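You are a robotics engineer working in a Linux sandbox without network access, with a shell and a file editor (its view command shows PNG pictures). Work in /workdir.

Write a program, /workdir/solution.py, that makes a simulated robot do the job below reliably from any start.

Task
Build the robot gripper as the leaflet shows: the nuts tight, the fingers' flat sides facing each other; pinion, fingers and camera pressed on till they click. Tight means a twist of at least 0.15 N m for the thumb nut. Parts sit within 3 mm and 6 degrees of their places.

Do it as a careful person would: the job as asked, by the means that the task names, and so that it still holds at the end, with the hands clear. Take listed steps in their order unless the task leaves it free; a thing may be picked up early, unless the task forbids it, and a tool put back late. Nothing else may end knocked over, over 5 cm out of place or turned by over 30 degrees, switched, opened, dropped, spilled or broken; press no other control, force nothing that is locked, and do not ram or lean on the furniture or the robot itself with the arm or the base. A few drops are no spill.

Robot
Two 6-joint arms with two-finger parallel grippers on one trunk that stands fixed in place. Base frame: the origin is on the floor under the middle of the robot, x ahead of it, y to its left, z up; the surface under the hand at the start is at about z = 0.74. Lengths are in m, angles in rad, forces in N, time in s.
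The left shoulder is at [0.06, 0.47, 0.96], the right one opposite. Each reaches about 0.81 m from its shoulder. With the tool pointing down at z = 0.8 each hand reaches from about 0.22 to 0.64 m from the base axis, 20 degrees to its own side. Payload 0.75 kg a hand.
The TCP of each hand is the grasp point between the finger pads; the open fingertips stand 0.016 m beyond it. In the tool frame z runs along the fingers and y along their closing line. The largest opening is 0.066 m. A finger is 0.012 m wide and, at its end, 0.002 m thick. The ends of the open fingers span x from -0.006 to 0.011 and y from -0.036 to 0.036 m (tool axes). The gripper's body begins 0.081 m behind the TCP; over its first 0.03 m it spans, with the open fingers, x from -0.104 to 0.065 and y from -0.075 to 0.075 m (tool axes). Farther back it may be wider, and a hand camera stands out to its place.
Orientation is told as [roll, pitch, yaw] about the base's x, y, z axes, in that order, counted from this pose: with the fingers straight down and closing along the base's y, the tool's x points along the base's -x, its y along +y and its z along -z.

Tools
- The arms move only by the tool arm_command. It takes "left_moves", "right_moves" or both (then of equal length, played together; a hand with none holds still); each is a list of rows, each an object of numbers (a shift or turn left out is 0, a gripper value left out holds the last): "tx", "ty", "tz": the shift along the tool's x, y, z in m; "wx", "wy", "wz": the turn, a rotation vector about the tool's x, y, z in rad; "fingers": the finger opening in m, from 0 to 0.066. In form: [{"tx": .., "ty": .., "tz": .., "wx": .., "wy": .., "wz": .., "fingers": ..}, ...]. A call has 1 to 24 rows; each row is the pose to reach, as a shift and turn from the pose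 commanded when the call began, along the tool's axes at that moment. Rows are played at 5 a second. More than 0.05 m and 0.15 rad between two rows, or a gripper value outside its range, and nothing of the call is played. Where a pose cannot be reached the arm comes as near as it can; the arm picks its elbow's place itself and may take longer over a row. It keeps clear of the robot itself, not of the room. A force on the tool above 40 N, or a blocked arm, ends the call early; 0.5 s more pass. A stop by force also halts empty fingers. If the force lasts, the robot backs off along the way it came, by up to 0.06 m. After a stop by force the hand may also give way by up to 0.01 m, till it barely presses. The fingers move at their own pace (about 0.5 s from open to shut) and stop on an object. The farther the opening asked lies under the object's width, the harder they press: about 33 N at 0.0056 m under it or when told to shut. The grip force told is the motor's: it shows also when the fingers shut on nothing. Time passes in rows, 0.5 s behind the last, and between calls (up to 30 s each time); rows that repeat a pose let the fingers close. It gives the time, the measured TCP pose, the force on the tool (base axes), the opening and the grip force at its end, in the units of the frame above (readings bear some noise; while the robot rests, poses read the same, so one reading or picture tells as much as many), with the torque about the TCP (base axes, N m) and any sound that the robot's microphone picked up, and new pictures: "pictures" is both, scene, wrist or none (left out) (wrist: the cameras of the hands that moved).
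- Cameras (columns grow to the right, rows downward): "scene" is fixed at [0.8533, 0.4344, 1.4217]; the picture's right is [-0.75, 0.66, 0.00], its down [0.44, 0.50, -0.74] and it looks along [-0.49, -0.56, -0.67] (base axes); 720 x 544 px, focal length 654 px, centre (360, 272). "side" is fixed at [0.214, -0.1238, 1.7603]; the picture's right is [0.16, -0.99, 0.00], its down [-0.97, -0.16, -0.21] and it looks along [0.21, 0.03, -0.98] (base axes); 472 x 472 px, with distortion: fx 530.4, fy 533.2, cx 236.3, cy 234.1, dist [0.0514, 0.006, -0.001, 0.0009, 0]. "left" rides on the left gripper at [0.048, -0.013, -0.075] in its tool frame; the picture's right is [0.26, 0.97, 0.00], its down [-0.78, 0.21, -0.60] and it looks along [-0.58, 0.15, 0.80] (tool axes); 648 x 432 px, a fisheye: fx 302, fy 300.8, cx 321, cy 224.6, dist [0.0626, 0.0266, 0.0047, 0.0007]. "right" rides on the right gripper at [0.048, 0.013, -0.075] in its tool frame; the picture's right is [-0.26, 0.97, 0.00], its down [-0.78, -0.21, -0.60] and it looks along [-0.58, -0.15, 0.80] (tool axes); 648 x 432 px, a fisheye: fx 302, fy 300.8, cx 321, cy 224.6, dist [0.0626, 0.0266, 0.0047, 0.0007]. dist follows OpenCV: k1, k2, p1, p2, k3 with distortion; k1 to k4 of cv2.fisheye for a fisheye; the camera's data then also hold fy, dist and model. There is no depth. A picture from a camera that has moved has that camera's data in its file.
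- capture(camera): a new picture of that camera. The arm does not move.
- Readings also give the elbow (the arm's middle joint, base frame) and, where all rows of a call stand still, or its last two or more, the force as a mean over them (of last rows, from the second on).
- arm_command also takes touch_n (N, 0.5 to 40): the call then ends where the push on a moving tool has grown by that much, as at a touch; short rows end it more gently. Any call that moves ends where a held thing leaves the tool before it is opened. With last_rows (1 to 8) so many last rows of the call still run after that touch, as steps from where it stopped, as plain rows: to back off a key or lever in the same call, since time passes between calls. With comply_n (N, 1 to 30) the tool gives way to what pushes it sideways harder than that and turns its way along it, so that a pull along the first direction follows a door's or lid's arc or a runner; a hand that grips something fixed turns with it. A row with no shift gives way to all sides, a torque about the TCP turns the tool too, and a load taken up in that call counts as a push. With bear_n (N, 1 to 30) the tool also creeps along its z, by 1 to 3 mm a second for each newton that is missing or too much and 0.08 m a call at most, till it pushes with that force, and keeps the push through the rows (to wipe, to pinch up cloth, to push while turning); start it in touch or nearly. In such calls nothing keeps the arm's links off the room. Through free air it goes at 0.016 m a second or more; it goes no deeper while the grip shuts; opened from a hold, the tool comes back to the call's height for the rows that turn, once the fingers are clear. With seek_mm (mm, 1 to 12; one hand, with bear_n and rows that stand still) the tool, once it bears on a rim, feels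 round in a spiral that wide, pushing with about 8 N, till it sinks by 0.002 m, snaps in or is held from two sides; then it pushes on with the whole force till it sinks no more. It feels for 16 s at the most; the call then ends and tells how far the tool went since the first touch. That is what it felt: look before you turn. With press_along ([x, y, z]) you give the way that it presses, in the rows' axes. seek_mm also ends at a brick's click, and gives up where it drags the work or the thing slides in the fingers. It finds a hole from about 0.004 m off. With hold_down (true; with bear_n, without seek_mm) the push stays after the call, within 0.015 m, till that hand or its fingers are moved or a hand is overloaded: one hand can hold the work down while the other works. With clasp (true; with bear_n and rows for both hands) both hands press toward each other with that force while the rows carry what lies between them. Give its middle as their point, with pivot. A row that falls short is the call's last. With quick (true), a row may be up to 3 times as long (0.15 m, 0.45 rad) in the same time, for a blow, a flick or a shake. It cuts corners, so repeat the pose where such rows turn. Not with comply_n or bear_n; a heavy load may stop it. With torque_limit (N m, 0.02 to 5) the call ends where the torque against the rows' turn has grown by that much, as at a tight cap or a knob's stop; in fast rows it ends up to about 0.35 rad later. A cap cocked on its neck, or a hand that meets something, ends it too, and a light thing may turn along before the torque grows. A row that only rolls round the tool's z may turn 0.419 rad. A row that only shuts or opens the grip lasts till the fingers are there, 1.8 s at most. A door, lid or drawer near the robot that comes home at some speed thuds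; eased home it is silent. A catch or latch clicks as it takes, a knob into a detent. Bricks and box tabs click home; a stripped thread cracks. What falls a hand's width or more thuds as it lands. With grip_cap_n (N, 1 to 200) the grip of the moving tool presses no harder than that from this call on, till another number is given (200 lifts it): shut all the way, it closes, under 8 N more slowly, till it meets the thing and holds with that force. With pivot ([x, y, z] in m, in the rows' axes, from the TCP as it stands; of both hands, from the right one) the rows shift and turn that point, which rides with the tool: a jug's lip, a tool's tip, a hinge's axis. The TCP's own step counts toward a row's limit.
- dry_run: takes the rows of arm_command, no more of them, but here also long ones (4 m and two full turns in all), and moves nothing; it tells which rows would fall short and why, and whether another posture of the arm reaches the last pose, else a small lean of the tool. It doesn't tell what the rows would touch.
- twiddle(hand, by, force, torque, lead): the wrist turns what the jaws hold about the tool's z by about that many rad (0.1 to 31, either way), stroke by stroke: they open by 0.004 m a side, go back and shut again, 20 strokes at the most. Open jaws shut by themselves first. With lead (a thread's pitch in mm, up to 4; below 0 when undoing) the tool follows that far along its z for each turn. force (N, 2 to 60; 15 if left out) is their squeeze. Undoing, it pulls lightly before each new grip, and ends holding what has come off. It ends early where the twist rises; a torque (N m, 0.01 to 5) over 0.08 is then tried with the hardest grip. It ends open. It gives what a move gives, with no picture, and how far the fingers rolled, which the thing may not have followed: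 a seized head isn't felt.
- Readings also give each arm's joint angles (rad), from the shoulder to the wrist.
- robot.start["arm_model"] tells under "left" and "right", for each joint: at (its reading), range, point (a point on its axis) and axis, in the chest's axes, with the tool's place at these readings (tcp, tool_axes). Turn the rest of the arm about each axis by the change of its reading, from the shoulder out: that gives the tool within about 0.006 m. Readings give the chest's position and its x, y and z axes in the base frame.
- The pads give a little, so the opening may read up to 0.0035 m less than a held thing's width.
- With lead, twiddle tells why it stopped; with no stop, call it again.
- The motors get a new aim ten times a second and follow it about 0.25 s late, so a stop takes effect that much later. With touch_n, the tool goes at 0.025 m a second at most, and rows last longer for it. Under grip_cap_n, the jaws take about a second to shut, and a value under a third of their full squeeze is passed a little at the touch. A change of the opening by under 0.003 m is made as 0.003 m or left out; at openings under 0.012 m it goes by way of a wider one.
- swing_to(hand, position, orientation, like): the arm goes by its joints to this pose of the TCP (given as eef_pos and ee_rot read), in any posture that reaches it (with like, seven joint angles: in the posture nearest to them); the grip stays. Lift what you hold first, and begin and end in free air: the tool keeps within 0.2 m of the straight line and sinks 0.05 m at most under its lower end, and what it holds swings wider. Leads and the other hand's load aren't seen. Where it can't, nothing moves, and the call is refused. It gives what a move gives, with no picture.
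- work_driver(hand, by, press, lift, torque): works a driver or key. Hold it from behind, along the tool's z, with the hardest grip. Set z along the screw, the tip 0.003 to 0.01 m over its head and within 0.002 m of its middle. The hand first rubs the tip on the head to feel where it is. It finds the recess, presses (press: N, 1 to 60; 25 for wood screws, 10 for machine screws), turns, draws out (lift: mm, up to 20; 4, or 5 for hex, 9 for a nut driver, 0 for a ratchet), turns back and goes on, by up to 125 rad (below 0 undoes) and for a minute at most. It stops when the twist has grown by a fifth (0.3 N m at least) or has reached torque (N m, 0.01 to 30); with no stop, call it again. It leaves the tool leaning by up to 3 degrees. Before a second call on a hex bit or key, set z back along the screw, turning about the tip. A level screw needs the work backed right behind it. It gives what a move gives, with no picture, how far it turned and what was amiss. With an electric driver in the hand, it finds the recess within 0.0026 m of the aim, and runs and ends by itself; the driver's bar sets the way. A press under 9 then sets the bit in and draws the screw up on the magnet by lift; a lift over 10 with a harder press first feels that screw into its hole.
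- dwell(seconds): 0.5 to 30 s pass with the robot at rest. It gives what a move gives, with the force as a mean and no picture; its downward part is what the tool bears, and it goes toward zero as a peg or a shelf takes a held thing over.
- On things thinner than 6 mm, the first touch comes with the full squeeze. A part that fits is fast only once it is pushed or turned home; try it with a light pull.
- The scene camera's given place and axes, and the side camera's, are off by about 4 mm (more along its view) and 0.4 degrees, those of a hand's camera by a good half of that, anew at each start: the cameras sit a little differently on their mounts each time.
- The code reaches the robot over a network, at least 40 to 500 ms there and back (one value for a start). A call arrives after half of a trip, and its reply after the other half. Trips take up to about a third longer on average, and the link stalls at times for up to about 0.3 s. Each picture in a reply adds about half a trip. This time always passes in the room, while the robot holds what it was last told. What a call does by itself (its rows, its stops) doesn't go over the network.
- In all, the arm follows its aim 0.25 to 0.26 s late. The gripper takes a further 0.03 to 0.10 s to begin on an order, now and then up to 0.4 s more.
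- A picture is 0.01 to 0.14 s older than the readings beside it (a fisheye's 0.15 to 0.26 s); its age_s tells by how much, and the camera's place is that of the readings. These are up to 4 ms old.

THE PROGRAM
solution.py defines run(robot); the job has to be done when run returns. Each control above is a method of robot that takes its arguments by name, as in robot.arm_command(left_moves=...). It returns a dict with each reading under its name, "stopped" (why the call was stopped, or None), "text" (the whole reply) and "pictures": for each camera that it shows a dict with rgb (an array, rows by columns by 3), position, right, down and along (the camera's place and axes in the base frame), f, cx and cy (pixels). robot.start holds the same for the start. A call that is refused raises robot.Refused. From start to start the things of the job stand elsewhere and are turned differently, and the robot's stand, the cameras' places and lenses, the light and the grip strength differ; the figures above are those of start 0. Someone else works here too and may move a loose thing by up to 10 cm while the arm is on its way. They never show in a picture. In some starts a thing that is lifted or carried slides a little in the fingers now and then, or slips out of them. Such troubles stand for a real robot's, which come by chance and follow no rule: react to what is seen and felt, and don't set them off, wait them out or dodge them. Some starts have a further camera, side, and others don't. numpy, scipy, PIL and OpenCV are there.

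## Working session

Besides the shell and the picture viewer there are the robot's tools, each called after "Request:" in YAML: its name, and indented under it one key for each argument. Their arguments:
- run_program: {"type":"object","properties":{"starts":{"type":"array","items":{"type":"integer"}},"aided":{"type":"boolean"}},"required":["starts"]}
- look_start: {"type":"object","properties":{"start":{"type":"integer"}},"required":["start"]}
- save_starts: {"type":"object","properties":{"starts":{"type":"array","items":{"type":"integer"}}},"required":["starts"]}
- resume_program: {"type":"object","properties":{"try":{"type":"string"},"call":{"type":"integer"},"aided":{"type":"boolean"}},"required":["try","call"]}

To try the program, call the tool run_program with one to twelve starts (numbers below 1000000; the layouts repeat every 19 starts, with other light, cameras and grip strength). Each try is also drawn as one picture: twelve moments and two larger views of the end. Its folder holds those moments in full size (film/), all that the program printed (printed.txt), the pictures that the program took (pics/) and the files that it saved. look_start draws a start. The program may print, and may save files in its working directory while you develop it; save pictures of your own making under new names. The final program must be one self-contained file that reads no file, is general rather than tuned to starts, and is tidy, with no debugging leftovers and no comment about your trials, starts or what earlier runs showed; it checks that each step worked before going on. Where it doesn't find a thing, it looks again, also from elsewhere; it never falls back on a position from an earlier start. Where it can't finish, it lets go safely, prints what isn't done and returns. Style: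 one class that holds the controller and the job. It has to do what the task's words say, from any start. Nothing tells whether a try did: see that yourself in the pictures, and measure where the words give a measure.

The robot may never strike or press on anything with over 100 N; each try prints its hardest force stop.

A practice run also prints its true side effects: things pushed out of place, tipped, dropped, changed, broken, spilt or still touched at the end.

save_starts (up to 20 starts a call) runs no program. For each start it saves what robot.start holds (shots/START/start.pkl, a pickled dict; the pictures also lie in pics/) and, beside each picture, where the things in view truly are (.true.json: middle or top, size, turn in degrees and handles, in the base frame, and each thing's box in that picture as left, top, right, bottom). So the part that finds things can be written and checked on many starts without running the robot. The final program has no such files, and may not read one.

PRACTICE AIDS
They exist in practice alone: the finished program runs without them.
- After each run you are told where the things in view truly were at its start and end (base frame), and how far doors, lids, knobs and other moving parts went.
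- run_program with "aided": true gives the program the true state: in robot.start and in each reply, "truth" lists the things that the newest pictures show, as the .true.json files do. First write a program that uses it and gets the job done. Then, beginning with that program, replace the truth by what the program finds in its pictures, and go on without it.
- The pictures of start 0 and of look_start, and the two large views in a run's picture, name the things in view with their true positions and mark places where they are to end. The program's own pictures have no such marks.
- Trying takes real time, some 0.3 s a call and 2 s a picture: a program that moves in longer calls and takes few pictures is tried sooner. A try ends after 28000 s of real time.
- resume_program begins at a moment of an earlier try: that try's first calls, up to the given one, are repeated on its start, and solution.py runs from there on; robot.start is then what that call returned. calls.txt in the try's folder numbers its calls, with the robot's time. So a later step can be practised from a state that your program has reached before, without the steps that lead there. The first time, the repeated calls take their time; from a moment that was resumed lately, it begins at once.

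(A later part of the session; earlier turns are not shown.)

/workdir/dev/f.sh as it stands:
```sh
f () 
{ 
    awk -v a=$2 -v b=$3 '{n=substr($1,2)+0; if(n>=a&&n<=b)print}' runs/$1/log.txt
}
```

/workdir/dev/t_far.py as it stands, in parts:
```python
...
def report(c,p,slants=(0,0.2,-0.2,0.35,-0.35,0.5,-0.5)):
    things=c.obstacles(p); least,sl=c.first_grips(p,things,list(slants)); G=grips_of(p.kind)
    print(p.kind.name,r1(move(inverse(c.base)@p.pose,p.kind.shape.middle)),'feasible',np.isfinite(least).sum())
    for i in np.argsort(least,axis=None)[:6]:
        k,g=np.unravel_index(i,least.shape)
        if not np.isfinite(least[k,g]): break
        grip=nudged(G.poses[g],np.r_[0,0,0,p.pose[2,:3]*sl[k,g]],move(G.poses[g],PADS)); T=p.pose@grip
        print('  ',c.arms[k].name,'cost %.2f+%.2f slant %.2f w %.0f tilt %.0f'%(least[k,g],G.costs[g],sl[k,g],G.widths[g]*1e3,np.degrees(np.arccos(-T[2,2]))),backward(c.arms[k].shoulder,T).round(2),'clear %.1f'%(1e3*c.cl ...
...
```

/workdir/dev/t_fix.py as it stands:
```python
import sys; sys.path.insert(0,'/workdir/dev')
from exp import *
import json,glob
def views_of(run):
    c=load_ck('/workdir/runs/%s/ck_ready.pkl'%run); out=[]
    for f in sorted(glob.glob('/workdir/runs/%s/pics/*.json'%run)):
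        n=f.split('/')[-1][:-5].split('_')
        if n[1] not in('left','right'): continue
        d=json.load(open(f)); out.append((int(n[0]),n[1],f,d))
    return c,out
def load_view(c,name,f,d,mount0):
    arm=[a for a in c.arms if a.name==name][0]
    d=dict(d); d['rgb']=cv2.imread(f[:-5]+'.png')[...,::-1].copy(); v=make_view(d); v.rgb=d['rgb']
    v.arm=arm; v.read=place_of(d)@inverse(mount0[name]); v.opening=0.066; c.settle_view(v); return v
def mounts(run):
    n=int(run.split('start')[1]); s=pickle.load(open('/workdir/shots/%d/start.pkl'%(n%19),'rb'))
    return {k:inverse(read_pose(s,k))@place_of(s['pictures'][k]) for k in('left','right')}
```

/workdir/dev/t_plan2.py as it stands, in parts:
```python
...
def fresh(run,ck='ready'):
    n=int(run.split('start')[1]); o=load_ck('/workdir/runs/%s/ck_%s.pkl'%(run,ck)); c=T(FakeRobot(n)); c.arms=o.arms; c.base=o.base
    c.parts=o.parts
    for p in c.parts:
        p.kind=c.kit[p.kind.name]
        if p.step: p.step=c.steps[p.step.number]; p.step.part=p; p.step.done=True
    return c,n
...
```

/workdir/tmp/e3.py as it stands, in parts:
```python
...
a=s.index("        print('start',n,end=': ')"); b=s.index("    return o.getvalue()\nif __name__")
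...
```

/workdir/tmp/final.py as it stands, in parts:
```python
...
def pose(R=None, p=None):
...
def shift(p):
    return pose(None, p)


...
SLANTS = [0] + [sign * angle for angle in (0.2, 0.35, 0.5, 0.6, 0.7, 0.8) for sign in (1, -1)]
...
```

View /workdir/tmp/b.png

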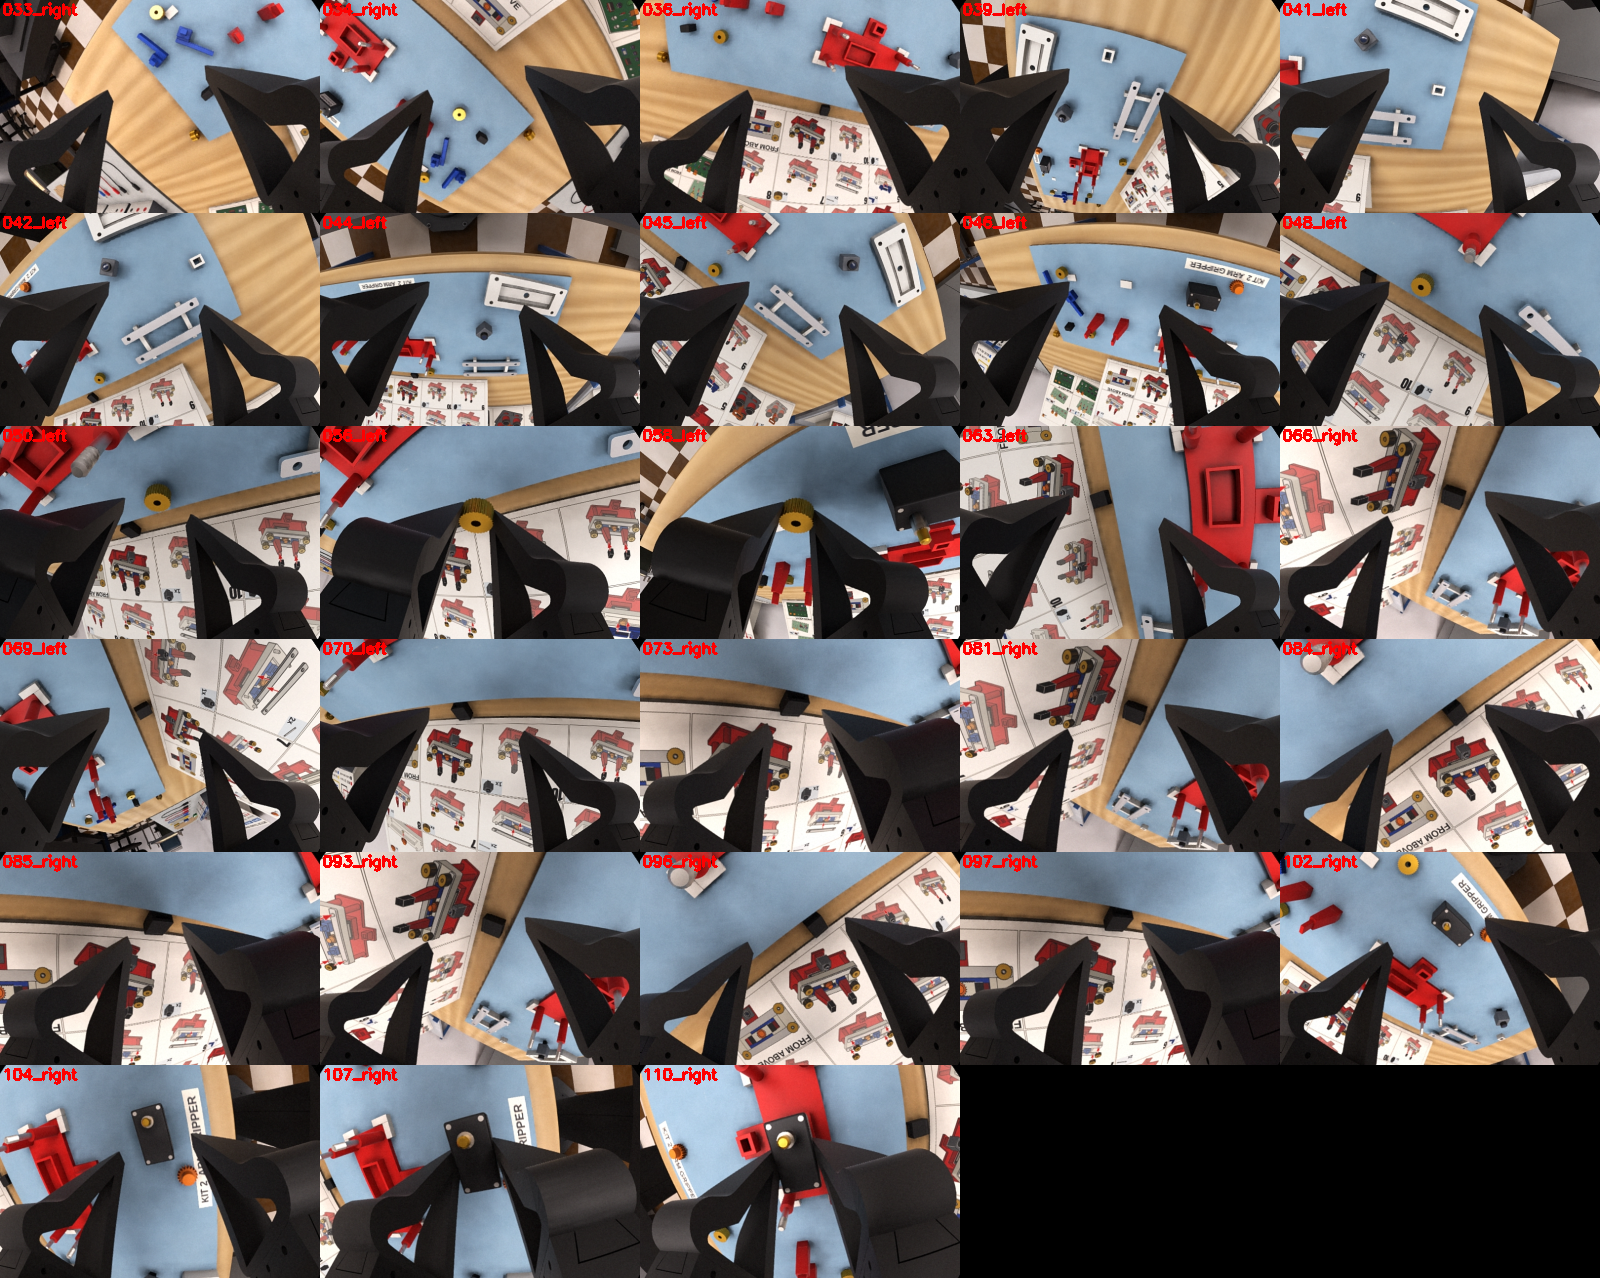

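View /workdir/tmp/a.png

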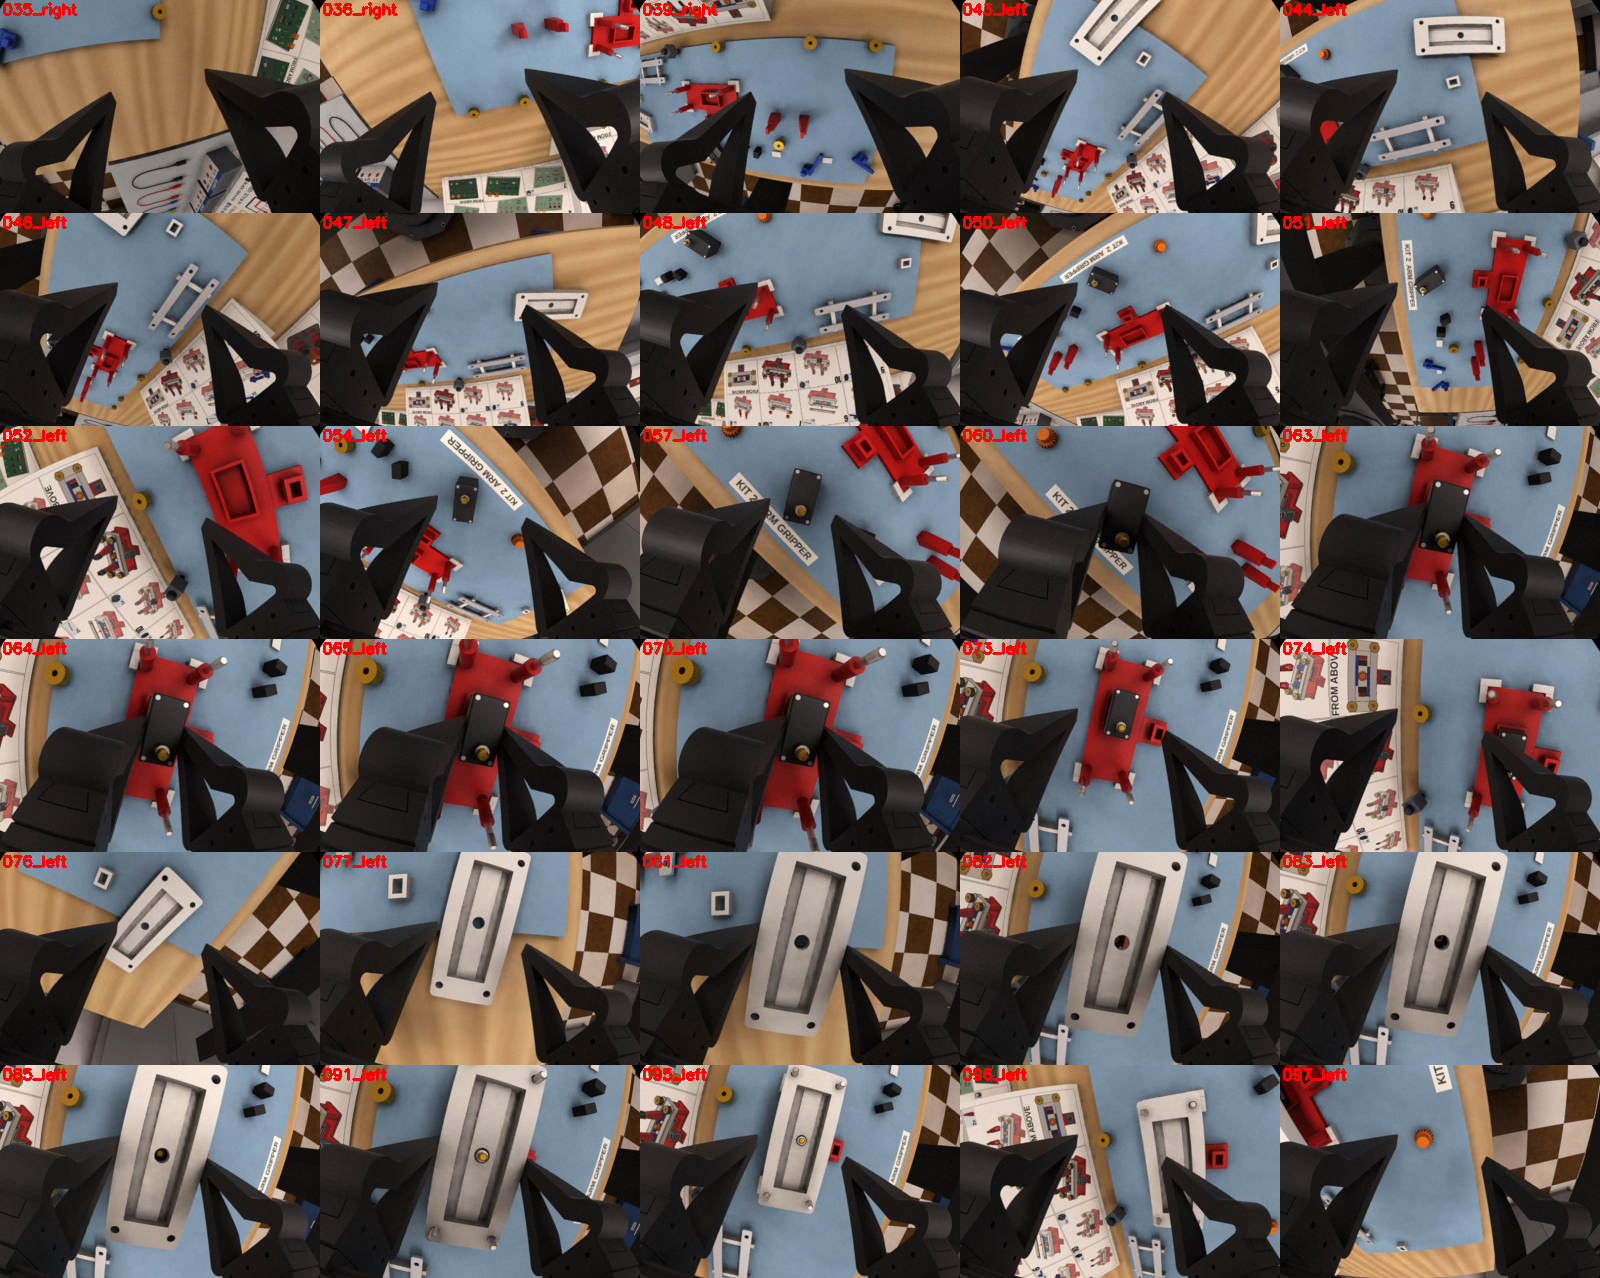

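```bash
cd /workdir && . dev/f.sh; f 037_start36 28 85 | cut -c1-220; sed -n 55,64p runs/037_start36/calls.log | cut -c1-400; cat dev/t_far.py; cat dev/t_plan2.py; ls runs | tr '\n' ' ' | cut -c1-3000
```

```text
[32 112] survey 10
[32 112] ready rms 0.86 [460.7  -2.8 750.    0.    0.   -0.2] 16 []
[32 112] ck ready 32
[33 124] inspect nut 1.00 rival 0.82 tilt 0 [88. 46.  8.] #1
[33 124] MOVE nut left down [22, 22] elbow [np.float64(0.67), np.float64(0.76)] w 22 [ 0.  0. 10.]
[34 131] hover 0.12 [ 1.   0.3  0.3  0.1 -0.5 -0. ] #2
[34 131] TROUBLE the nut is not where it was seen
[48 172] survey 10
[48 172] TROUBLE the nut is not where it was seen
[51 184] inspect pad 0.87 rival 0.76 tilt 90 [134. -24.  -4.] #3
[53 191] inspect pad 0.92 rival 0.67 tilt 90 [133. -24.  -4.] #4
[53 191] open end 0.85 2
[53 191] MOVE pad right down [38, 29] elbow [np.float64(0.39), np.float64(1.64)] w 18 [ 0.  3. 11.]
[54 198] hover 0.88 [ 0.3  0.4  0.6  0.1  1.3 -0.2] #5
[55 200] down [-4.  -1.3 -2.2  0.2 -0.5  0.2]
[57 203] down [-2.5 -2.8 -2.2  0.4 -0.8  0.4]
[60 206] anchor right True [ 0  2 -5 -2  7  3]
[60 206] TROUBLE the right arm was stopped: stopped in row 4 (right hand): the force on the tool passed its limit at 40 N (the readings are from after the stop); the commanded pose is now the measured one
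[63 213] inspect pad 0.99 rival 0.81 tilt 90 [133. -24.  -4.] #6
[65 220] inspect pad 0.93 rival 0.65 tilt 90 [133. -24.  -4.] #7
[65 220] open end 0.91 2
[65 220] MOVE pad right down [38, 29] elbow [np.float64(0.38), np.float64(1.64)] w 18 [ 0.  3. 11.]
[66 226] hover 0.89 [-0.4  0.5  0.2  0.2  1.1  0.1] #8
[67 228] down [-2.5 -3.  -2.   0.1 -0.3  0.3]
[69 231] down [-3.1 -0.7 -1.5  0.4 -0.5  0.3]
[71 234] down [-2.8 -1.5 -1.6  0.3 -0.8  0.4]
[72 235] shut right [-1.6  0.3 -0.2  0.2 -0.7  0.2] open 25.4 of 18.0 32.9
[73 237]   hold sup 0.55 n 131 in 0.89 [  6.9  -0.1   3.2   0.4 -39.7  -0.1] #9
[78 251] inspect servo 0.83 rival 0.00 tilt 0 [-131.  -30.   25.] #10
[78 251] MOVE servo right final [15, 15] elbow [np.float64(0.76), np.float64(0.73)] w 24 [ 0.  0. 23.]
[79 260] hover 0.98 [ 0.6 -0.1  0.9 -0.   0.2 -0.3] #11
[80 262] down [-1.2 -0.5  0.2  0.2  0.  -0.1]
[81 263] shut right [-1.1 -0.5  0.7  0.1  0.1  0.1] open 23.0 of 24.0 32.8
[82 264]   hold sup 0.66 n 298 in 0.66 [ 0.2 -0.  -0.7 -0.2 -0.5 -0.1] #12
[82 264] ck held0 82
[84 272]   hold sup 0.65 n 297 in 0.57 [-0.1 -0.  -0.   0.1  0.1 -0. ] #13
[84 272]   assembly sup 0.78 n 565 [ 0.3  0.1 -0.   0.1 -0.1  0. ] #14
[85 275]   hold sup 0.65 n 297 in 0.58 [-0.  -0.   0.1 -0.1  0.1 -0. ] #15
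[85 275]   assembly sup 0.76 n 538 [ 0.3 -0.   0.1  0.1 -0.   0. ] #16
[85 275] TRY servo 1 [-0.1  0.8] aim [0. 0.] z 5.8 [-0.3  0.4 -0.3] enc 807.6 Fz 2.7 bias [ 0.1 -0.7  2.5] 
55 199.8 arm_command 
56 201.2 arm_command 
57 202.9 arm_command 
58 204.3 arm_command 
59 205.6 arm_command ['stops so far: 1, the hardest at 40 N', 'stopped in row 4 (right hand): the force on the tool passed its limit at 40 N (the readings are from after the stop); the commanded pose is now the measured one']
60 206.5 swing_to ['stops so far: 1, the hardest at 40 N']
61 207.6 arm_command ['stops so far: 1, the hardest at 40 N']
62 209.2 arm_command ['stops so far: 1, the hardest at 40 N']
63 213.3 arm_command ['stops so far: 1, the hardest at 40 N']
64 219.3 arm_command ['stops so far: 1, the hardest at 40 N']
import sys; sys.path.insert(0,'/workdir/dev')
from t_plan2 import *
def far(c,name): return max([p for p in c.parts if p.kind.name==name and not p.step],key=lambda p:p.pose[0,3])
def report(c,p,slants=(0,0.2,-0.2,0.35,-0.35,0.5,-0.5)):
    things=c.obstacles(p); least,sl=c.first_grips(p,things,list(slants)); G=grips_of(p.kind)
    print(p.kind.name,r1(move(inverse(c.base)@p.pose,p.kind.shape.middle)),'feasible',np.isfinite(least).sum())
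    for i in np.argsort(least,axis=None)[:6]:
        k,g=np.unravel_index(i,least.shape)
        if not np.isfinite(least[k,g]): break
        grip=nudged(G.poses[g],np.r_[0,0,0,p.pose[2,:3]*sl[k,g]],move(G.poses[g],PADS)); T=p.pose@grip
        print('  ',c.arms[k].name,'cost %.2f+%.2f slant %.2f w %.0f tilt %.0f'%(least[k,g],G.costs[g],sl[k,g],G.widths[g]*1e3,np.degrees(np.arccos(-T[2,2]))),backward(c.arms[k].shoulder,T).round(2),'clear %.1f'%(1e3*c.clearance(None,T,G.widths[g]+0.008+SLANT_WIDTH*abs(sl[k,g]),things,False)),'tip z %.1f'%(1e3*(move(T,JAW.corners)[:,2].min()-c.base[2,3])))
if __name__=='__main__':
    c,n=fresh('035_start17','done0'); p=far(c,'pad'); print((inverse(c.base)@p.pose).round(3)); report(c,p)
    c,n=fresh('035_start17','done12'); p=far(c,'pad'); report(c,p)
    c,n=fresh('035_start13','done0'); p=far(c,'nut'); print(p.pose[2,2]); report(c,p)
    p.pose=p.pose@pose(rot_x(np.pi),(0,0,0.016)) if p.pose[2,2]>0 else p.pose; report(c,p)
    c,n=fresh('035_start13','done9'); p=far(c,'nut'); print(p.pose[2,2]); report(c,p)
import sys; sys.path.insert(0,'/workdir/dev')
from t_fix import *
from multiprocessing import Pool
import io,contextlib,re
class T(Top):
    def note(s,tag,*a):
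        if tag=='plan': s.cost=a
def fresh(run,ck='ready'):
    n=int(run.split('start')[1]); o=load_ck('/workdir/runs/%s/ck_%s.pkl'%(run,ck)); c=T(FakeRobot(n)); c.arms=o.arms; c.base=o.base
    c.parts=o.parts
    for p in c.parts:
        p.kind=c.kit[p.kind.name]
        if p.step: p.step=c.steps[p.step.number]; p.step.part=p; p.step.done=True
    return c,n
def survey_views(c,run):
    log=open('/workdir/runs/%s/log.txt'%run).read(); k=int(re.search(r'survey (\d+)',log).group(1)); nb=len(re.findall(r'\] base ',log.split('ready')[0]))
    _,V=views_of(run); m=mounts(run); V=[v for v in V if v[0]>0][nb:nb+k]; out=[]
    for n,name,f,d in V:
        v=load_view(c,name,f,d,m); c.balance(v,v.arm.gain); out.append(v)
    return out
def fail(): raise Trouble()
def job(run):
    o=io.StringIO()
    with contextlib.redirect_stdout(o):
        c,n=fresh(run); f='/workdir/tmp/stk%d.pkl'%n
        if not os.path.exists(f):
            c.parts=[]; c.take_stock(survey_views(c,run)); print('stock',n,len(c.parts)); compare(c.parts,truth_of(n)); pickle.dump([(p.kind.name,p.pose) for p in c.parts],open(f,'wb'))
        c.parts=[Rec(kind=c.kit[k],pose=M,step=None,shunned=[],failures=0,handy=False) for k,M in pickle.load(open(f,'rb'))]
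        if 'noplan' in sys.argv: return o.getvalue()
        print('start',n,end=': '); t=time.process_time()
        tl=lambda M,P:np.degrees(np.arccos(np.clip(-(M@P.grip)[2,2],-1,1)))
        def d(part,P):
            g=nudged(P.grip,np.r_[0,0,0,part.pose[2,:3]*P.slant],move(P.grip,PADS))
            return '%s%d>%d e%.2f'%(P.arm.name[0]+('~%.2f '%P.slant if P.slant else ''),tl(part.pose,P),tl(P.place,P),backward(P.arm.shoulder,part.pose@g)[2])
        for part in c.parts:
            st=c.last_step_for(part)
            if c.gets_hemmed_in(part,st):
                try: P=c.plan(part,st,False) or fail(); print('EARLY',st.name,(move(inverse(c.base),part.pose[:3,3])*1e3).round()[:2],d(part,P),end='; '); part.pose=P.rest
                except Trouble: print('EARLYFAIL',st.name,end='; ')
        for st in c.steps:
            part=next((p for p in c.parts if p.kind.name==st.name and not p.step),None)
            if part is None: continue
            out=''; t1=time.process_time()
            for i in range(5):
                try: P=c.plan(part,st) or fail()
                except Trouble as e: out+='FAIL %s'%(move(inverse(c.base),part.pose[:3,3])*1e3).round()[:2]; part.pose=c.base@st.place; break
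                out+=d(part,P)+(', ' if not P.final else ' c%.1f'%c.cost[0]); big=max(tl(part.pose,P),tl(P.place,P))>40; part.pose=P.rest
                if P.final: break
            part.step=st; st.part=part
            if 'FAIL' in out or i>1 or big or time.process_time()-t1>15: print('%s[%s]'%(st.name,out),end=' ')
        print('%.0fs'%(time.process_time()-t))
    return o.getvalue()
if __name__=='__main__':
    sel=[a for a in sys.argv[1:] if a.isdigit()]
    rs=[r.split('/')[-1] for r in sorted(glob.glob('/workdir/runs/035_*')) if not sel or r.split('start')[1] in sel]
    for x in Pool(2).imap(job,rs): print(x,end='',flush=True)
002_start1 003_start0 004_start0 005_start0 006_start0 006_start1 006_start2 007_start0 008_start11 008_start12 008_start8 009_start0 009_start10 009_start4 009_start7 010_start0 010_start1 010_start2 011_start0 012_start0 013_start0 013_start10 013_start12 013_start7 014_start1 014_start11 014_start12 014_start14 014_start16 014_start17 014_start2 014_start3 014_start4 014_start5 014_start7 014_start8 015_start0 016_start0 017_start0 018_start0 019_start0 020_start0 021_start0 022_start0 023_start0 024_start0 025_start0 026_start0 027_start0 028_start0 029_start0 030_start0 031_start0 031_start5 032_start3 032_start6 033_start0 033_start10 033_start13 033_start15 034_start0 035_start1 035_start10 035_start11 035_start12 035_start13 035_start17 035_start2 035_start3 035_start4 035_start5 035_start7 035_start8 036_start11 037_start24 037_start25 037_start26 037_start28 037_start30 037_start31 037_start32 037_start33 037_start34 037_start35 037_start36 037_start37 038_start38 038_start39 038_start40 038_start41 038_start42 038_start43 038_start44 038_start45 038_start46 038_start48 038_start49 038_start55 
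```

```bash
cd /workdir && grep -n "nut" runs/035_start10/log.txt | head -12 | cut -c1-200; tail -3 runs/035_start10/log.txt | cut -c1-200; cat > /tmp/t1.py <<'E'
import sys; sys.path.insert(0,'/workdir/dev')
from t_far import *
c,n=fresh('035_start10','ready'); print(pr(c.base)); 
for p in c.parts:
    if p.kind.name=='nut': print(r1(p.pose[:3,3]),p.pose[2,2])
p=min([p for p in c.parts if p.kind.name=='nut'],key=lambda p:abs(p.pose[1,3]-0.012)+abs(p.pose[0,3]-0.618))
for d in (0,0.002,0.004,0.006):
    q=p.pose.copy(); p.pose=shift((d,0,0))@q; report(c,p,SLANTS[:1]); p.pose=q
print([a.shoulder for a in c.arms])
E
python /tmp/t1.py; cat src/g_plan.py | sed -n 1,30p
```

```text
20:[33 158] inspect nut 0.88 rival 0.74 tilt 0 [106. -38.   8.] #1
21:[33 158] MOVE nut right down [52, 33] elbow [np.float64(0.46), np.float64(1.13)] w 22 [ 0.  0. 10.]
25:[40 184] inspect nut 0.92 rival 0.78 tilt 0 [105. -37.   8.] #3
26:[40 184] MOVE nut right down [52, 33] elbow [np.float64(0.5), np.float64(1.13)] w 22 [ 0.  0. 10.]
233:[206 666] inspect nut 1.00 rival 0.83 tilt 0 [  42. -172.    8.] #118
234:[206 666] MOVE nut right down [30, 29] elbow [np.float64(1.09), np.float64(0.4)] w 22 [-0.  0. 10.]
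241:[218 701] inspect nut 0.97 rival 0.80 tilt 0 [-128.   89.    8.] #122
242:[218 701] MOVE nut left final [7, 8] elbow [np.float64(1.5), np.float64(0.61)] w 22 [ 0. -0. 10.]
252:[224 723] TRY nut 1 [0.4 0.3] aim [0. 0.] z 9.0 [ 0.4  0.8 -0.6] enc 849.2 Fz 3.4 bias [-0.3 -0.2 -0.1] 
255:[225 727] TRY nut 2 [-0.8  0.1] aim [0. 0.] z -0.3 [-0.2  1.2  0.2] enc 840.1 Fz 9.1 bias [ 0.  -0.3 -0.1] 
260:[230 743] PLACED nut sup 0.77 n 150 fill 0.79 [-1.3 -1.   0.9] [-0.3 -0.  -0.5] #134
297:[308 973] PLACED nut sup 0.78 n 153 fill 0.84 [-1.1 -0.5  0.6] [ 0.3  0.7 -0. ] #138
[856 2636]   slider -1 y 0 fill 1138/1392 sup 0.69 n 298 [ 0.4  0.5 -0.1] [-0.1 -0.3  0.2] #422
[856 2636]   slider 1 y -1 fill 1247/1740 sup 0.71 n 434 [-0.  -0.2 -0.2] [-0.3 -0.1 -0. ] #423
[856 2636] PLACED pad sup 0.70 n 144 fill 0.74 [-0.3  0.4  0. ] [0.3 0.1 0.3] #424
[516.05  48.33 750.04   0.     0.    -0.01]
[ 620.2 -167.2  750. ] 0.999977263696483
[ 624.4 -270.5  750.3] 0.9999885609889724
[ 428.5 -114.2  750.1] 0.9999920167302467
[620.2  10.4 750.3] 0.9999821693900925
nut [104.1 -37.9   8.3] feasible 2
   left cost 0.78+0.40 slant 0.00 w 22 tilt 45 [-0.73 -0.21  0.58  0.35  0.45 -0.47] clear 5.1 tip z 7.5
   left cost 0.79+0.00 slant 0.00 w 22 tilt 45 [-0.73 -0.2   0.58  0.35  0.44 -0.47] clear 3.3 tip z 3.5
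nut [106.1 -37.9   8.3] feasible 2
   left cost 0.79+0.40 slant 0.00 w 22 tilt 45 [-0.73 -0.2   0.57  0.34  0.45 -0.46] clear 4.4 tip z 7.5
   left cost 0.80+0.00 slant 0.00 w 22 tilt 45 [-0.73 -0.2   0.56  0.34  0.45 -0.46] clear 3.4 tip z 3.5
nut [108.1 -37.9   8.3] feasible 2
   left cost 0.81+0.40 slant 0.00 w 22 tilt 45 [-0.72 -0.2   0.55  0.33  0.46 -0.45] clear 3.9 tip z 7.5
   left cost 0.82+0.00 slant 0.00 w 22 tilt 45 [-0.72 -0.19  0.55  0.33  0.46 -0.45] clear 3.4 tip z 3.5
nut [110.1 -37.9   8.3] feasible 2
   left cost 0.85+0.40 slant 0.00 w 22 tilt 45 [-0.72 -0.19  0.53  0.32  0.47 -0.44] clear 3.7 tip z 7.5
   left cost 0.87+0.00 slant 0.00 w 22 tilt 45 [-0.72 -0.18  0.53  0.32  0.46 -0.44] clear 2.7 tip z 3.5
[array([ 0.06, -0.47,  0.96]), array([0.06, 0.47, 0.96])]
from f_find import *


class Planner(Finder):

    # ------------------------------------------------------------ choosing grips

    def fits(self, kind, M, grip, width, things, gap):
        """Whether the hand has room to hold a part at M by a grip and to come and go, opened by a gap each side."""
        tool, opening = M @ grip, min(WIDEST, width + 2 * gap)
        return all(self.clearance(None, tool @ shift((0, 0, -back)), opening, things, False, kind.dip) > least
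                   for back, least in ((0, 0.25 * gap), (0.02, 1.5 * MM)))

    def grip_costs(self, kind, M, floor, rise=0.02, final=False):
        """For each arm, the cost of each grip on a part at M that has to rise by some height or, if final, to be fitted."""
        grips = grips_of(kind)
        tools = M @ grips.poses
        rows = tools[:, 2]
        jaws = rows[:, :3] @ (JAW.corners * (1, 0, 1)).T - np.abs(rows[:, 1:2]) * (JAW.corners[:, 1] + grips.widths[:, None] / 2 + 0.004)
        lowest = rows[:, 3] + np.minimum(jaws.min(1) - MM, (rows[:, :3] @ PALM.corners.T).min(1) - 0.006)
        chosen = (lowest > floor - kind.dip) & (grips.costs < (1 if final else np.inf))
        tilt, skew = np.arccos(np.clip(-rows[chosen, 2], -1, 1)), rows[chosen, 1]
        costs = np.full((2, len(tools)), np.inf, np.float32)
        for cost, arm in zip(costs, self.arms):
            low, high = (strain(arm, backward(arm.shoulder, shift(UP * height) @ tools[chosen])) for height in (0, rise))
            cost[chosen] = np.maximum(low, high) + 0.8 * tilt ** 2 + 6 * np.maximum(0, tilt - 0.7) ** 2 + 3 * skew ** 2
            if final:
                cost[chosen] += 3 * low + kind.upright * tilt ** 2 + 15 * np.maximum(0, tilt - 0.5) ** 2 + 20 * skew ** 2
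        return costs
```

```bash
cd /workdir && cat dev/t_fix.py | head -50; cat dev/dbg.py; grep -n "def views_of" -A22 dev/*.py | head -60; cat dev/st_land.py; python dev/st_land.py 037 | tail -30
```

```text
import sys; sys.path.insert(0,'/workdir/dev')
from exp import *
import json,glob
def views_of(run):
    c=load_ck('/workdir/runs/%s/ck_ready.pkl'%run); out=[]
    for f in sorted(glob.glob('/workdir/runs/%s/pics/*.json'%run)):
        n=f.split('/')[-1][:-5].split('_')
        if n[1] not in('left','right'): continue
        d=json.load(open(f)); out.append((int(n[0]),n[1],f,d))
    return c,out
def load_view(c,name,f,d,mount0):
    arm=[a for a in c.arms if a.name==name][0]
    d=dict(d); d['rgb']=cv2.imread(f[:-5]+'.png')[...,::-1].copy(); v=make_view(d); v.rgb=d['rgb']
    v.arm=arm; v.read=place_of(d)@inverse(mount0[name]); v.opening=0.066; c.settle_view(v); return v
def mounts(run):
    n=int(run.split('start')[1]); s=pickle.load(open('/workdir/shots/%d/start.pkl'%(n%19),'rb'))
    return {k:inverse(read_pose(s,k))@place_of(s['pictures'][k]) for k in('left','right')}
import sys,os,pickle,time,copy
sys.path.insert(0,'/workdir/src'); sys.path.insert(0,'/workdir/dev')
import glob,importlib
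_top=importlib.import_module(sorted(os.path.basename(f)[:-3] for f in glob.glob('/workdir/src/?_*.py'))[-1]); globals().update({k:v for k,v in vars(_top).items() if not k.startswith('__')})
import lib
np.set_printoptions(precision=2,suppress=True,linewidth=200)
def pr(M): return twist_of(M)*[1000,1000,1000,57.3,57.3,57.3]
def overlay(view,groups,camera=None,k=2,crop=True,pad=25,g=0.75):
    camera=view.camera if camera is None else camera
    rgb=view.rgb if hasattr(view,'rgb') else view.image.astype('u1'); P=[]
    for n,bodies in enumerate(groups):
        p=[project(view.lens,move(inverse(camera),x[2])) for x in seen_pieces(bodies,np.eye(4),view,camera,(),None)]
        P.append(np.vstack(p) if p else np.zeros((0,2)))
    a,b=np.zeros(2,int),np.array(rgb.shape[1::-1])
    if crop and len(P[0]): a=np.maximum(P[0].min(0).astype(int)-pad,0); b=P[0].max(0).astype(int)+pad
    im=lib.up(rgb[a[1]:b[1],a[0]:b[0]],k,g)
    for p,c in zip(P,[(0,255,0),(255,0,255),(0,255,255)]*9):
        for q in (p-a+0.5)*k-0.5: cv2.circle(im,tuple(int(round(t*16)) for t in q),9,c,-1,cv2.LINE_AA,4)
    return np.ascontiguousarray(im[::-1,::-1])
def show(ims,n,f='/workdir/tmp/a.png',W=1600):
    g=lib.grid(ims,n)
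    if g.shape[1]>W: g=cv2.resize(g,None,fx=W/g.shape[1],fy=W/g.shape[1],interpolation=cv2.INTER_AREA)
    lib.save(f,g)

NAMES={'servo':'servo','rack track':'track','rack':'rack','keeper strip':'keeper','fingertip pad':'pad','pinion':'pinion','finger':'finger','thumb nut':'nut','wrist camera':'camera'}
class FakeRobot:
    def __init__(s,n): s.start=pickle.load(open(f'/workdir/shots/{n%19}/start.pkl','rb'))
def truth_of(n):
    out={}
    for f in glob.glob(f'/workdir/shots/{n%19}/pics/*.true.json'):
        for t in __import__('json').load(open(f))['things']:
            if t['name'] in NAMES: out[(t['name'],tuple(t['centre']))]=t
    return list(out.values())
def compare(parts,truth):
    for t in truth:
        c=[p for p in parts if p.kind.name==NAMES[t['name']]]
        d=[(move(p.pose,p.kind.shape.middle)-t['centre'])*1e3 for p in c]
        if not c or min(np.linalg.norm(x) for x in d)>15: print('   MISSING',t['name'],t['centre'],t['tilt']); continue
        i=np.argmin([np.linalg.norm(x) for x in d]); p=c[i]; tilt=np.degrees(np.arccos(p.pose[2,2]))
        bad=abs(tilt-t['tilt'])>8 and not(p.kind.name=='keeper' and tilt>170)
        if bad or p.score<0.7 or np.linalg.norm(d[i])>9: print('  ',p.kind.name,'score %.2f sup %.2f'%(p.score,p.support),d[i].round(),'tilt %.0f true %.0f'%(tilt,t['tilt']))

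def pack(v):
    return dict(png=cv2.imencode('.png',v.raw)[1],lens=v.lens,camera=v.camera,gain=v.gain,arm=v.arm.name,mount=v.arm.mount,tool=v.tool,opening=v.opening,read=v.read)
def unpack(d):
    raw=cv2.imdecode(d['png'],1)
    return Rec(rgb=raw,image=cv2.GaussianBlur(raw.astype('f4'),(0,0),0.7),lens=d['lens'],camera=d['camera'],gain=d['gain'],tool=d['tool'],opening=d['opening'],mount=d['mount'],name=d['arm'],
               covers=[(JAW,inverse(d['mount'])@N,0.7*MM) for N in jaw_poses(d['opening'])])
dev/t_fix.py:4:def views_of(run):
dev/t_fix.py-5-    c=load_ck('/workdir/runs/%s/ck_ready.pkl'%run); out=[]
dev/t_fix.py-6-    for f in sorted(glob.glob('/workdir/runs/%s/pics/*.json'%run)):
dev/t_fix.py-7-        n=f.split('/')[-1][:-5].split('_')
dev/t_fix.py-8-        if n[1] not in('left','right'): continue
dev/t_fix.py-9-        d=json.load(open(f)); out.append((int(n[0]),n[1],f,d))
dev/t_fix.py-10-    return c,out
dev/t_fix.py-11-def load_view(c,name,f,d,mount0):
dev/t_fix.py-12-    arm=[a for a in c.arms if a.name==name][0]
dev/t_fix.py-13-    d=dict(d); d['rgb']=cv2.imread(f[:-5]+'.png')[...,::-1].copy(); v=make_view(d); v.rgb=d['rgb']
dev/t_fix.py-14-    v.arm=arm; v.read=place_of(d)@inverse(mount0[name]); v.opening=0.066; c.settle_view(v); return v
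dev/t_fix.py-15-def mounts(run):
dev/t_fix.py-16-    n=int(run.split('start')[1]); s=pickle.load(open('/workdir/shots/%d/start.pkl'%(n%19),'rb'))
dev/t_fix.py-17-    return {k:inverse(read_pose(s,k))@place_of(s['pictures'][k]) for k in('left','right')}
import re,sys,glob,collections
import numpy as np
D=collections.defaultdict(list)
for f in sorted(glob.glob('/workdir/runs/%s_start*/log.txt'%sys.argv[1])):
    last=None;st=f.split('/')[3].split('start')[1]
    for l in open(f):
        if ' TRY ' in l:
            w=l.split(); last=(w[3],int(w[4]),np.array(re.search(r'\d \[(.*?)\] aim',l).group(1).split(),float))
        elif last and ('DONE' in l or 'TROUBLE' in l):
            D[last[0]].append('%s:%d%s'%(st,last[1],'!' if 'TROUBLE' in l else '')+('(%.1f,%.1f)'%tuple(last[2]) if len(sys.argv)>2 else '')); last=None
for k,v in D.items(): print(k,' '.join(v))
servo 24:2 25:4 26:2 28:2 30:2 31:2 32:2 33:2 34:2 35:2 36:3 37:2
track 24:2 25:3 26:2 28:2 30:2 31:4 32:2 33:4 34:2 35:2 36:5 37:2
pinion 24:2 25:4 26:2 28:2 30:2 31:2 32:2 33:4 34:8 35:5 36:5 37:2
rack 24:2 24:2 25:2 25:3 26:2 26:2 28:2 28:2 30:2 30:2 31:2 31:2 32:3 32:2 33:2 33:3 34:3 34:2 35:2 35:2 36:2 36:2 37:2 37:2
keeper 24:3 24:2 25:2 25:2 26:4! 26:2 26:2 28:2 28:2 30:2 30:2 31:2 31:2 32:3 32:2 33:2 33:2 34:3 34:2 35:7 35:5 36:20! 36:4 36:2 37:2 37:3
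nut 24:2 24:2 24:2 24:2 25:2 25:2 25:2 25:2 26:2 26:2 26:2 26:2 28:2 28:2 28:2 28:2 30:2 30:2 30:2 30:2 31:2 31:2 31:2 31:3 32:2 32:2 32:2 32:2 33:2 33:2 33:2 33:3 34:2 34:2 34:2 34:2 35:4 35:2 35:2 35:2 36:2 36:2 36:2 36:2 37:2 37:2 37:2 37:2
finger 24:4 24:2 25:3 25:4 26:2 26:2 28:6 28:6 30:3 30:3 31:3 31:3 32:3 32:2 33:2 33:2 34:2 34:2 35:2 35:4 36:5 36:4 37:2 37:2
pad 24:2 24:2 25:2 25:2 26:2 26:2 28:2 28:2 30:4 30:20! 30:2 31:2 31:2 32:2 32:2 33:3 33:2 34:3 34:3 35:2 35:3 36:2 36:2 37:2 37:3
camera 24:2 25:2 26:3 28:2 30:2 31:2 32:2 33:3 34:3 35:4 36:2 37:2
```

```bash
cd /workdir && awk '/MOVE pad/{p=1} p' runs/037_start30/log.txt | grep -E "MOVE|TRY|SINK|PRESS|HOME|TROUBLE|DONE|hover|shut" | sed -n 1,62p | cut -c1-190; grep -E "HOME" runs/037_start*/log.txt | wc -l
```

```text
[629 1880] MOVE pad left final [8, 8] elbow [np.float64(1.12), np.float64(0.77)] w 18 [ 0.  0. 11.]
[630 1885] hover 1.00 [-0.2 -0.4  0.2  0.4 -0.1  0.1] #242
[632 1889] shut left [ 0.1  0.1  0.3 -0.  -0.   0. ] open 16.5 of 18.0 33.0
[636 1902] TRY pad 1 [-0.9  1.2] aim [0. 0.] z 9.0 [-0.   0.1 -0.1] enc 910.5 Fz 4.0 bias [ 0.5 -1.  -0.1] 
[637 1906] TRY pad 2 [0.2 0.3] aim [0. 0.] z -0.9 [-0.5 -0.4 -0.2] enc 900.3 Fz 11.7 bias [-0.1 -0.6 -0.1] 
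[638 1910] TRY pad 3 [ 0.2 -0.8] aim [ 0.  -0.2] z -0.8 [-0.3 -0.1  0.3] enc 900.4 Fz 11.6 bias [-0.2 -0.7 -0.1] 
[639 1914] TRY pad 4 [-0.3  0.1] aim [-0.2  0. ] z -6.1 [ 0.   0.2 -0.2] enc 895.1 Fz 2.9 bias [ 0.  -1.  -0.1] 
[641 1919] SINK left 0.4 F [-1.4  2.4  6.1] [ 1 21  7  0 -5  6] 
[642 1920] PRESS 12 dz -0.2 F [ 9.3 -7.4 11.9] 
[643 1922] PRESS 22 dz -0.4 F [ 5.3 -5.2 21.4] 
[644 1924] HOME [-0.7  0.3  0.6] [ 0.4  0.4 -0.1] F [ 0.1 -1.  -1.1] False
[647 1929] DONE 13 pad cpu 161 mem 246
[648 1933] MOVE pad left final [23, 22] elbow [np.float64(0.59), np.float64(1.24)] w 18 [ 0.  0. 11.]
[650 1945] hover 0.89 [ 1.5  1.   0.4 -0.1  0.1 -0.4] #267
[652 1949] shut left [ 0.  -0.4  0.9  0.1 -0.1  0.3] open 16.7 of 18.0 33.1
[657 1968] TRY pad 1 [-1.9  1.7] aim [0. 0.] z 8.1 [-0.2 -0.3 -0. ] enc 904.0 Fz 3.2 bias [ 0.9 -1.5  0.6] 
[658 1972] TRY pad 2 [ 1.1 -1.3] aim [0. 0.] z 4.5 [-0.9 -1.   0.2] enc 900.5 Fz 15.9 bias [ 0.5 -0.5  0.6] 
[659 1976] TRY pad 3 [ 1.  -0.8] aim [0. 0.] z 4.7 [-0.1 -0.4  0.3] enc 900.6 Fz 14.4 bias [ 0.2 -0.   0.6] 
[660 1980] TRY pad 4 [ 0.6 -0.2] aim [0. 0.] z 4.6 [-0.2 -0.2 -0.3] enc 900.7 Fz 11.8 bias [0.1 0.1 0.6] 
[661 1984] TRY pad 5 [ 0.5 -0.6] aim [-0.2  0. ] z 4.7 [-0. -0.  0.] enc 900.7 Fz 13.4 bias [-0.2  0.4  0.6] 
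[662 1988] TRY pad 6 [ 0.  -0.1] aim [-0.2  0.2] z 4.6 [ 0.  -0.  -0.2] enc 900.5 Fz 14.0 bias [-0.3  0.6  0.6] 
[663 1992] TRY pad 7 [-0.7 -0.2] aim [-0.5  0.2] z 4.6 [ 0.1 -0.  -0. ] enc 900.5 Fz 15.7 bias [-0.3  0.9  0.6] 
[664 1996] TRY pad 8 [0.  0.3] aim [0.  0.5] z 4.7 [-0.   0.1  0.1] enc 900.5 Fz 15.3 bias [-0.3  1.1  0.6] 
[665 2000] TRY pad 9 [0.2 1.8] aim [-0.2  0.8] z 4.7 [-0.1 -0.1  0.3] enc 900.8 Fz 14.3 bias [-0.3  0.9  0.6] 
[666 2003] TRY pad 10 [-1.   0.6] aim [-0.2  0.5] z 4.6 [ 0.4  0.1 -0.3] enc 900.9 Fz 13.9 bias [-0.   0.9  0.6] 
[667 2007] TRY pad 11 [-0.4  0.8] aim [0.2 0.8] z 4.6 [-0.1 -0.1 -0.1] enc 900.5 Fz 16.1 bias [-0.   1.   0.6] 
[668 2011] TRY pad 12 [0.2 0.1] aim [-0.5 -0.8] z 4.6 [0.2 0.1 0.1] enc 900.6 Fz 12.8 bias [-0.1  0.8  0.6] 
[669 2015] TRY pad 13 [-0.4 -0.2] aim [-0.5 -0.8] z 4.6 [-0.1 -0.1  0.1] enc 900.4 Fz 14.4 bias [-0.1  0.8  0.6] 
[670 2019] TRY pad 14 [0.9 1.1] aim [0.8 0.8] z 4.6 [ 0.1  0.  -0.1] enc 900.4 Fz 14.0 bias [-0.2  0.8  0.6] 
[671 2023] TRY pad 15 [-0.6 -1. ] aim [-0.5 -1. ] z 4.7 [0.  0.1 0.1] enc 900.7 Fz 13.8 bias [0.  1.  0.6] 
[672 2027] TRY pad 16 [-0.1  0.9] aim [0.8 0.5] z 4.7 [ 0.1  0.1 -0. ] enc 900.4 Fz 15.3 bias [0.2 0.9 0.6] 
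[673 2031] TRY pad 17 [1.3 1.4] aim [1.  0.2] z 4.7 [ 0.  -0.1  0. ] enc 900.2 Fz 14.4 bias [0.  0.7 0.6] 
[674 2035] TRY pad 18 [0.9 1.1] aim [1.  0.2] z 4.7 [0.4 0.1 0.2] enc 900.4 Fz 13.5 bias [0.1 0.5 0.6] 
[675 2039] TRY pad 19 [-0.2 -1.1] aim [-0.2 -1. ] z 4.6 [-0.1  0.   0.1] enc 900.7 Fz 12.0 bias [0.1 0.7 0.6] 
[676 2043] TRY pad 20 [1.4 0.5] aim [1. 0.] z 4.7 [0.2 0.  0.1] enc 900.5 Fz 12.4 bias [0.1 0.7 0.6] 
[676 2043] TROUBLE the pad does not go on
[683 2064] MOVE pad left final [0, 0] elbow [np.float64(1.68), np.float64(0.89)] w 18 [ 0.  0. 11.]
[684 2071] hover 1.01 [-0.2  0.1  0.2  0.1 -0.3 -0.8] #333
[686 2075] shut left [ 0.2  0.8  0.6 -0.1 -0.1  0.2] open 16.5 of 18.0 32.8
[690 2088] TRY pad 1 [-1.6  2. ] aim [0. 0.] z 9.2 [-0.4 -0.1 -0.1] enc 911.3 Fz 2.6 bias [ 1.1 -1.6 -0.2] 
[691 2092] TRY pad 2 [ 0.5 -0.1] aim [0. 0.] z -6.2 [-0.1 -0.   0.1] enc 896.0 Fz 3.5 bias [ 1.  -1.6 -0.2] 
[693 2097] SINK left -0.8 F [-2.4  2.4  7.8] [ 0 18  8  0 -3  0] 
[694 2098] PRESS 12 dz -0.2 F [ 6.1 -4.9 12.8] 
[695 2100] PRESS 22 dz -0.1 F [ 6.9 -6.5 21.4] 
[696 2101] HOME [ 0.7 -0.1 -0.8] [-1.1 -0.2  0.1] F [-5.9  4.4 -2.6] False
[705 2122] DONE 14 pad cpu 189 mem 246
[706 2127] MOVE camera left final [8, 8] elbow [np.float64(1.55), np.float64(1.21)] w 26 [ 0.  0. 22.]
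[707 2131] hover 0.98 [ 0.6 -0.9  0.2 -0.2 -0.5 -0.3] #357
[709 2135] shut left [-0.1  0.5  0.5  0.   0.3  0.1] open 24.8 of 26.0 33.3
[712 2145] TRY camera 1 [-1.2  2.7] aim [0. 0.] z 7.4 [-0.6 -0.1 -0.3] enc 811.8 Fz 2.6 bias [ 0.8 -2.3  1.4] 
[713 2149] TRY camera 2 [0.4 0.4] aim [0. 0.] z -3.5 [-0.4 -0.1 -0.2] enc 800.7 Fz 5.2 bias [ 0.6 -2.5  1.4] 
[715 2153] SINK left 3.5 F [-1.5  1.5 12.9] [  1  26  10   4 -15  -4] 
[716 2155] PRESS 14 dz -0.7 F [ 3.2 -3.2 11.3] 
[717 2156] PRESS 21 dz -4.7 F [ 4.5 -4.1 12. ] ['heard: snap']
[721 2162] DONE 15 camera cpu 194 mem 246
97
```

```bash
cd /workdir && for s in 24 25 26 28 31 32 33 34 35 36 37; do awk '/MOVE pad.*final/{p=1} /MOVE (camera|servo|track|nut|finger|rack|keeper|pinion)/{p=0} p' runs/037_start$s/log.txt | grep -E "MOVE|TRY|SINK|PRESS|HOME" | awk '/MOVE/{printf "\n%s %s%s w%s %s %s| ",$5,$7,$8,$13,$16,$17} /TRY/{for(i=1;i<=NF;i++) if($i=="z") printf "T%s ",$(i+1)} /SINK/{printf "S%s ",$5} /PRESS/{printf "P%s:%s ",$4,$6} /HOME/{printf "H%s%s%s ",$4,$5,$6}'; done
```

```text
right [0,0] w18 0. 11.]| T8.6 T-4.5 S6.5 P12:-6.5 P22:-7.1 H[-0.20.3-0.3] 
right [0,0] w18 0. 11.]| T7.1 T-5.0 S1.9 P12:-0.1 P22:-0.5 H[-0.0.30.2] 
right [8,8] w18 0. 11.]| T8.7 T-6.0 S-1.1 P12:0.0 P22:-0.2 H[-0.30.1-1.2] 
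right [8,8] w18 0. 11.]| T7.4 T-2.4 S1.1 P12:0.0 P22:-0.2 H[-0.50.0.1] 
right [7,8] w18 0. 11.]| T9.1 T-5.6 S-1.0 P12:0.1 P22:-0.2 H[0.0.3 
right [8,8] w18 0. 11.]| T7.8 T-3.3 S0.5 P12:-0.1 P22:-0.4 H[1.40.6 
right [7,8] w18 0. 11.]| T9.9 T-1.9 P12:-5.3 P22:-14.7 H[-1.5-0.2-0.8] 
right [0,0] w18 0. 11.]| 
right [0,0] w18 0. 11.]| T10.9 T-5.4 S-0.6 P12:-0.1 P22:-0.2 H[-0.3-0.6-0.7] 
right [15,15] w18 0. 11.]| T4.1 T-2.5 S0.6 P12:-2.5 P22:-2.7 H[1.60.13.4] 
right [30,30] w18 0. 11.]| T9.5 T-5.7 S1.0 P12:-0.5 P22:-0.9 H[2.-0.3 
right [0,0] w18 0. 11.]| T10.0 T-8.4 S-0.9 P12:-0.2 P22:-0.3 H[-0.70.3-1. 
right [8,8] w18 0. 11.]| T6.4 T-3.6 S-0.1 P12:-0.1 P22:-0.3 H[-0.2-0.1-0.5] 
right [15,15] w18 0. 11.]| T10.3 T0.1 T-5.2 S1.5 P12:0.1 P22:-0.2 H[0.10.42.7] 
right [30,30] w18 0. 11.]| T6.6 T-3.3 S1.5 P12:-0.0 P22:-0.2 H[0.2-0.4 
right [15,15] w18 0. 11.]| T2.6 T-0.7 T-2.2 S-0.5 P12:-0.1 P22:0.1 H[-0.40.6-0.7] 
right [30,30] w18 0. 11.]| T3.6 T-0.6 T-2.9 S4.2 P12:-0.2 P22:-0.2 H[-0.2-0.11.1] 
right [0,0] w18 0. 11.]| T8.0 T-2.9 S-0.7 P12:-1.0 P22:-1.2 H[-0.2-0.4-2.4] 
right [0,0] w18 0. 11.]| T10.2 T-0.6 T-5.6 S0.3 P12:-0.0 P22:-0.1 H[0.50.71.9] 
right [15,15] w18 0. 11.]| T3.1 T-1.4 P12:-4.9 P22:-13.1 H[-2.1-0.8-0.2] 
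right [30,30] w18 0. 11.]| T6.6 T-5.0 S1.7 P12:-0.0 P22:-0.3 H[-0.6-1.10.8] 
right [15,15] w18 0. 11.]| T12.8 T-2.9 S-1.5 P12:-0.1 P22:-0.3 H[-0.70.1-1.7] 
right [30,30] w18 0. 11.]| T3.3 T-0.2 T-2.3 S0.5 P12:0.1 P22:-0.0 H[-0.90.73. 
```

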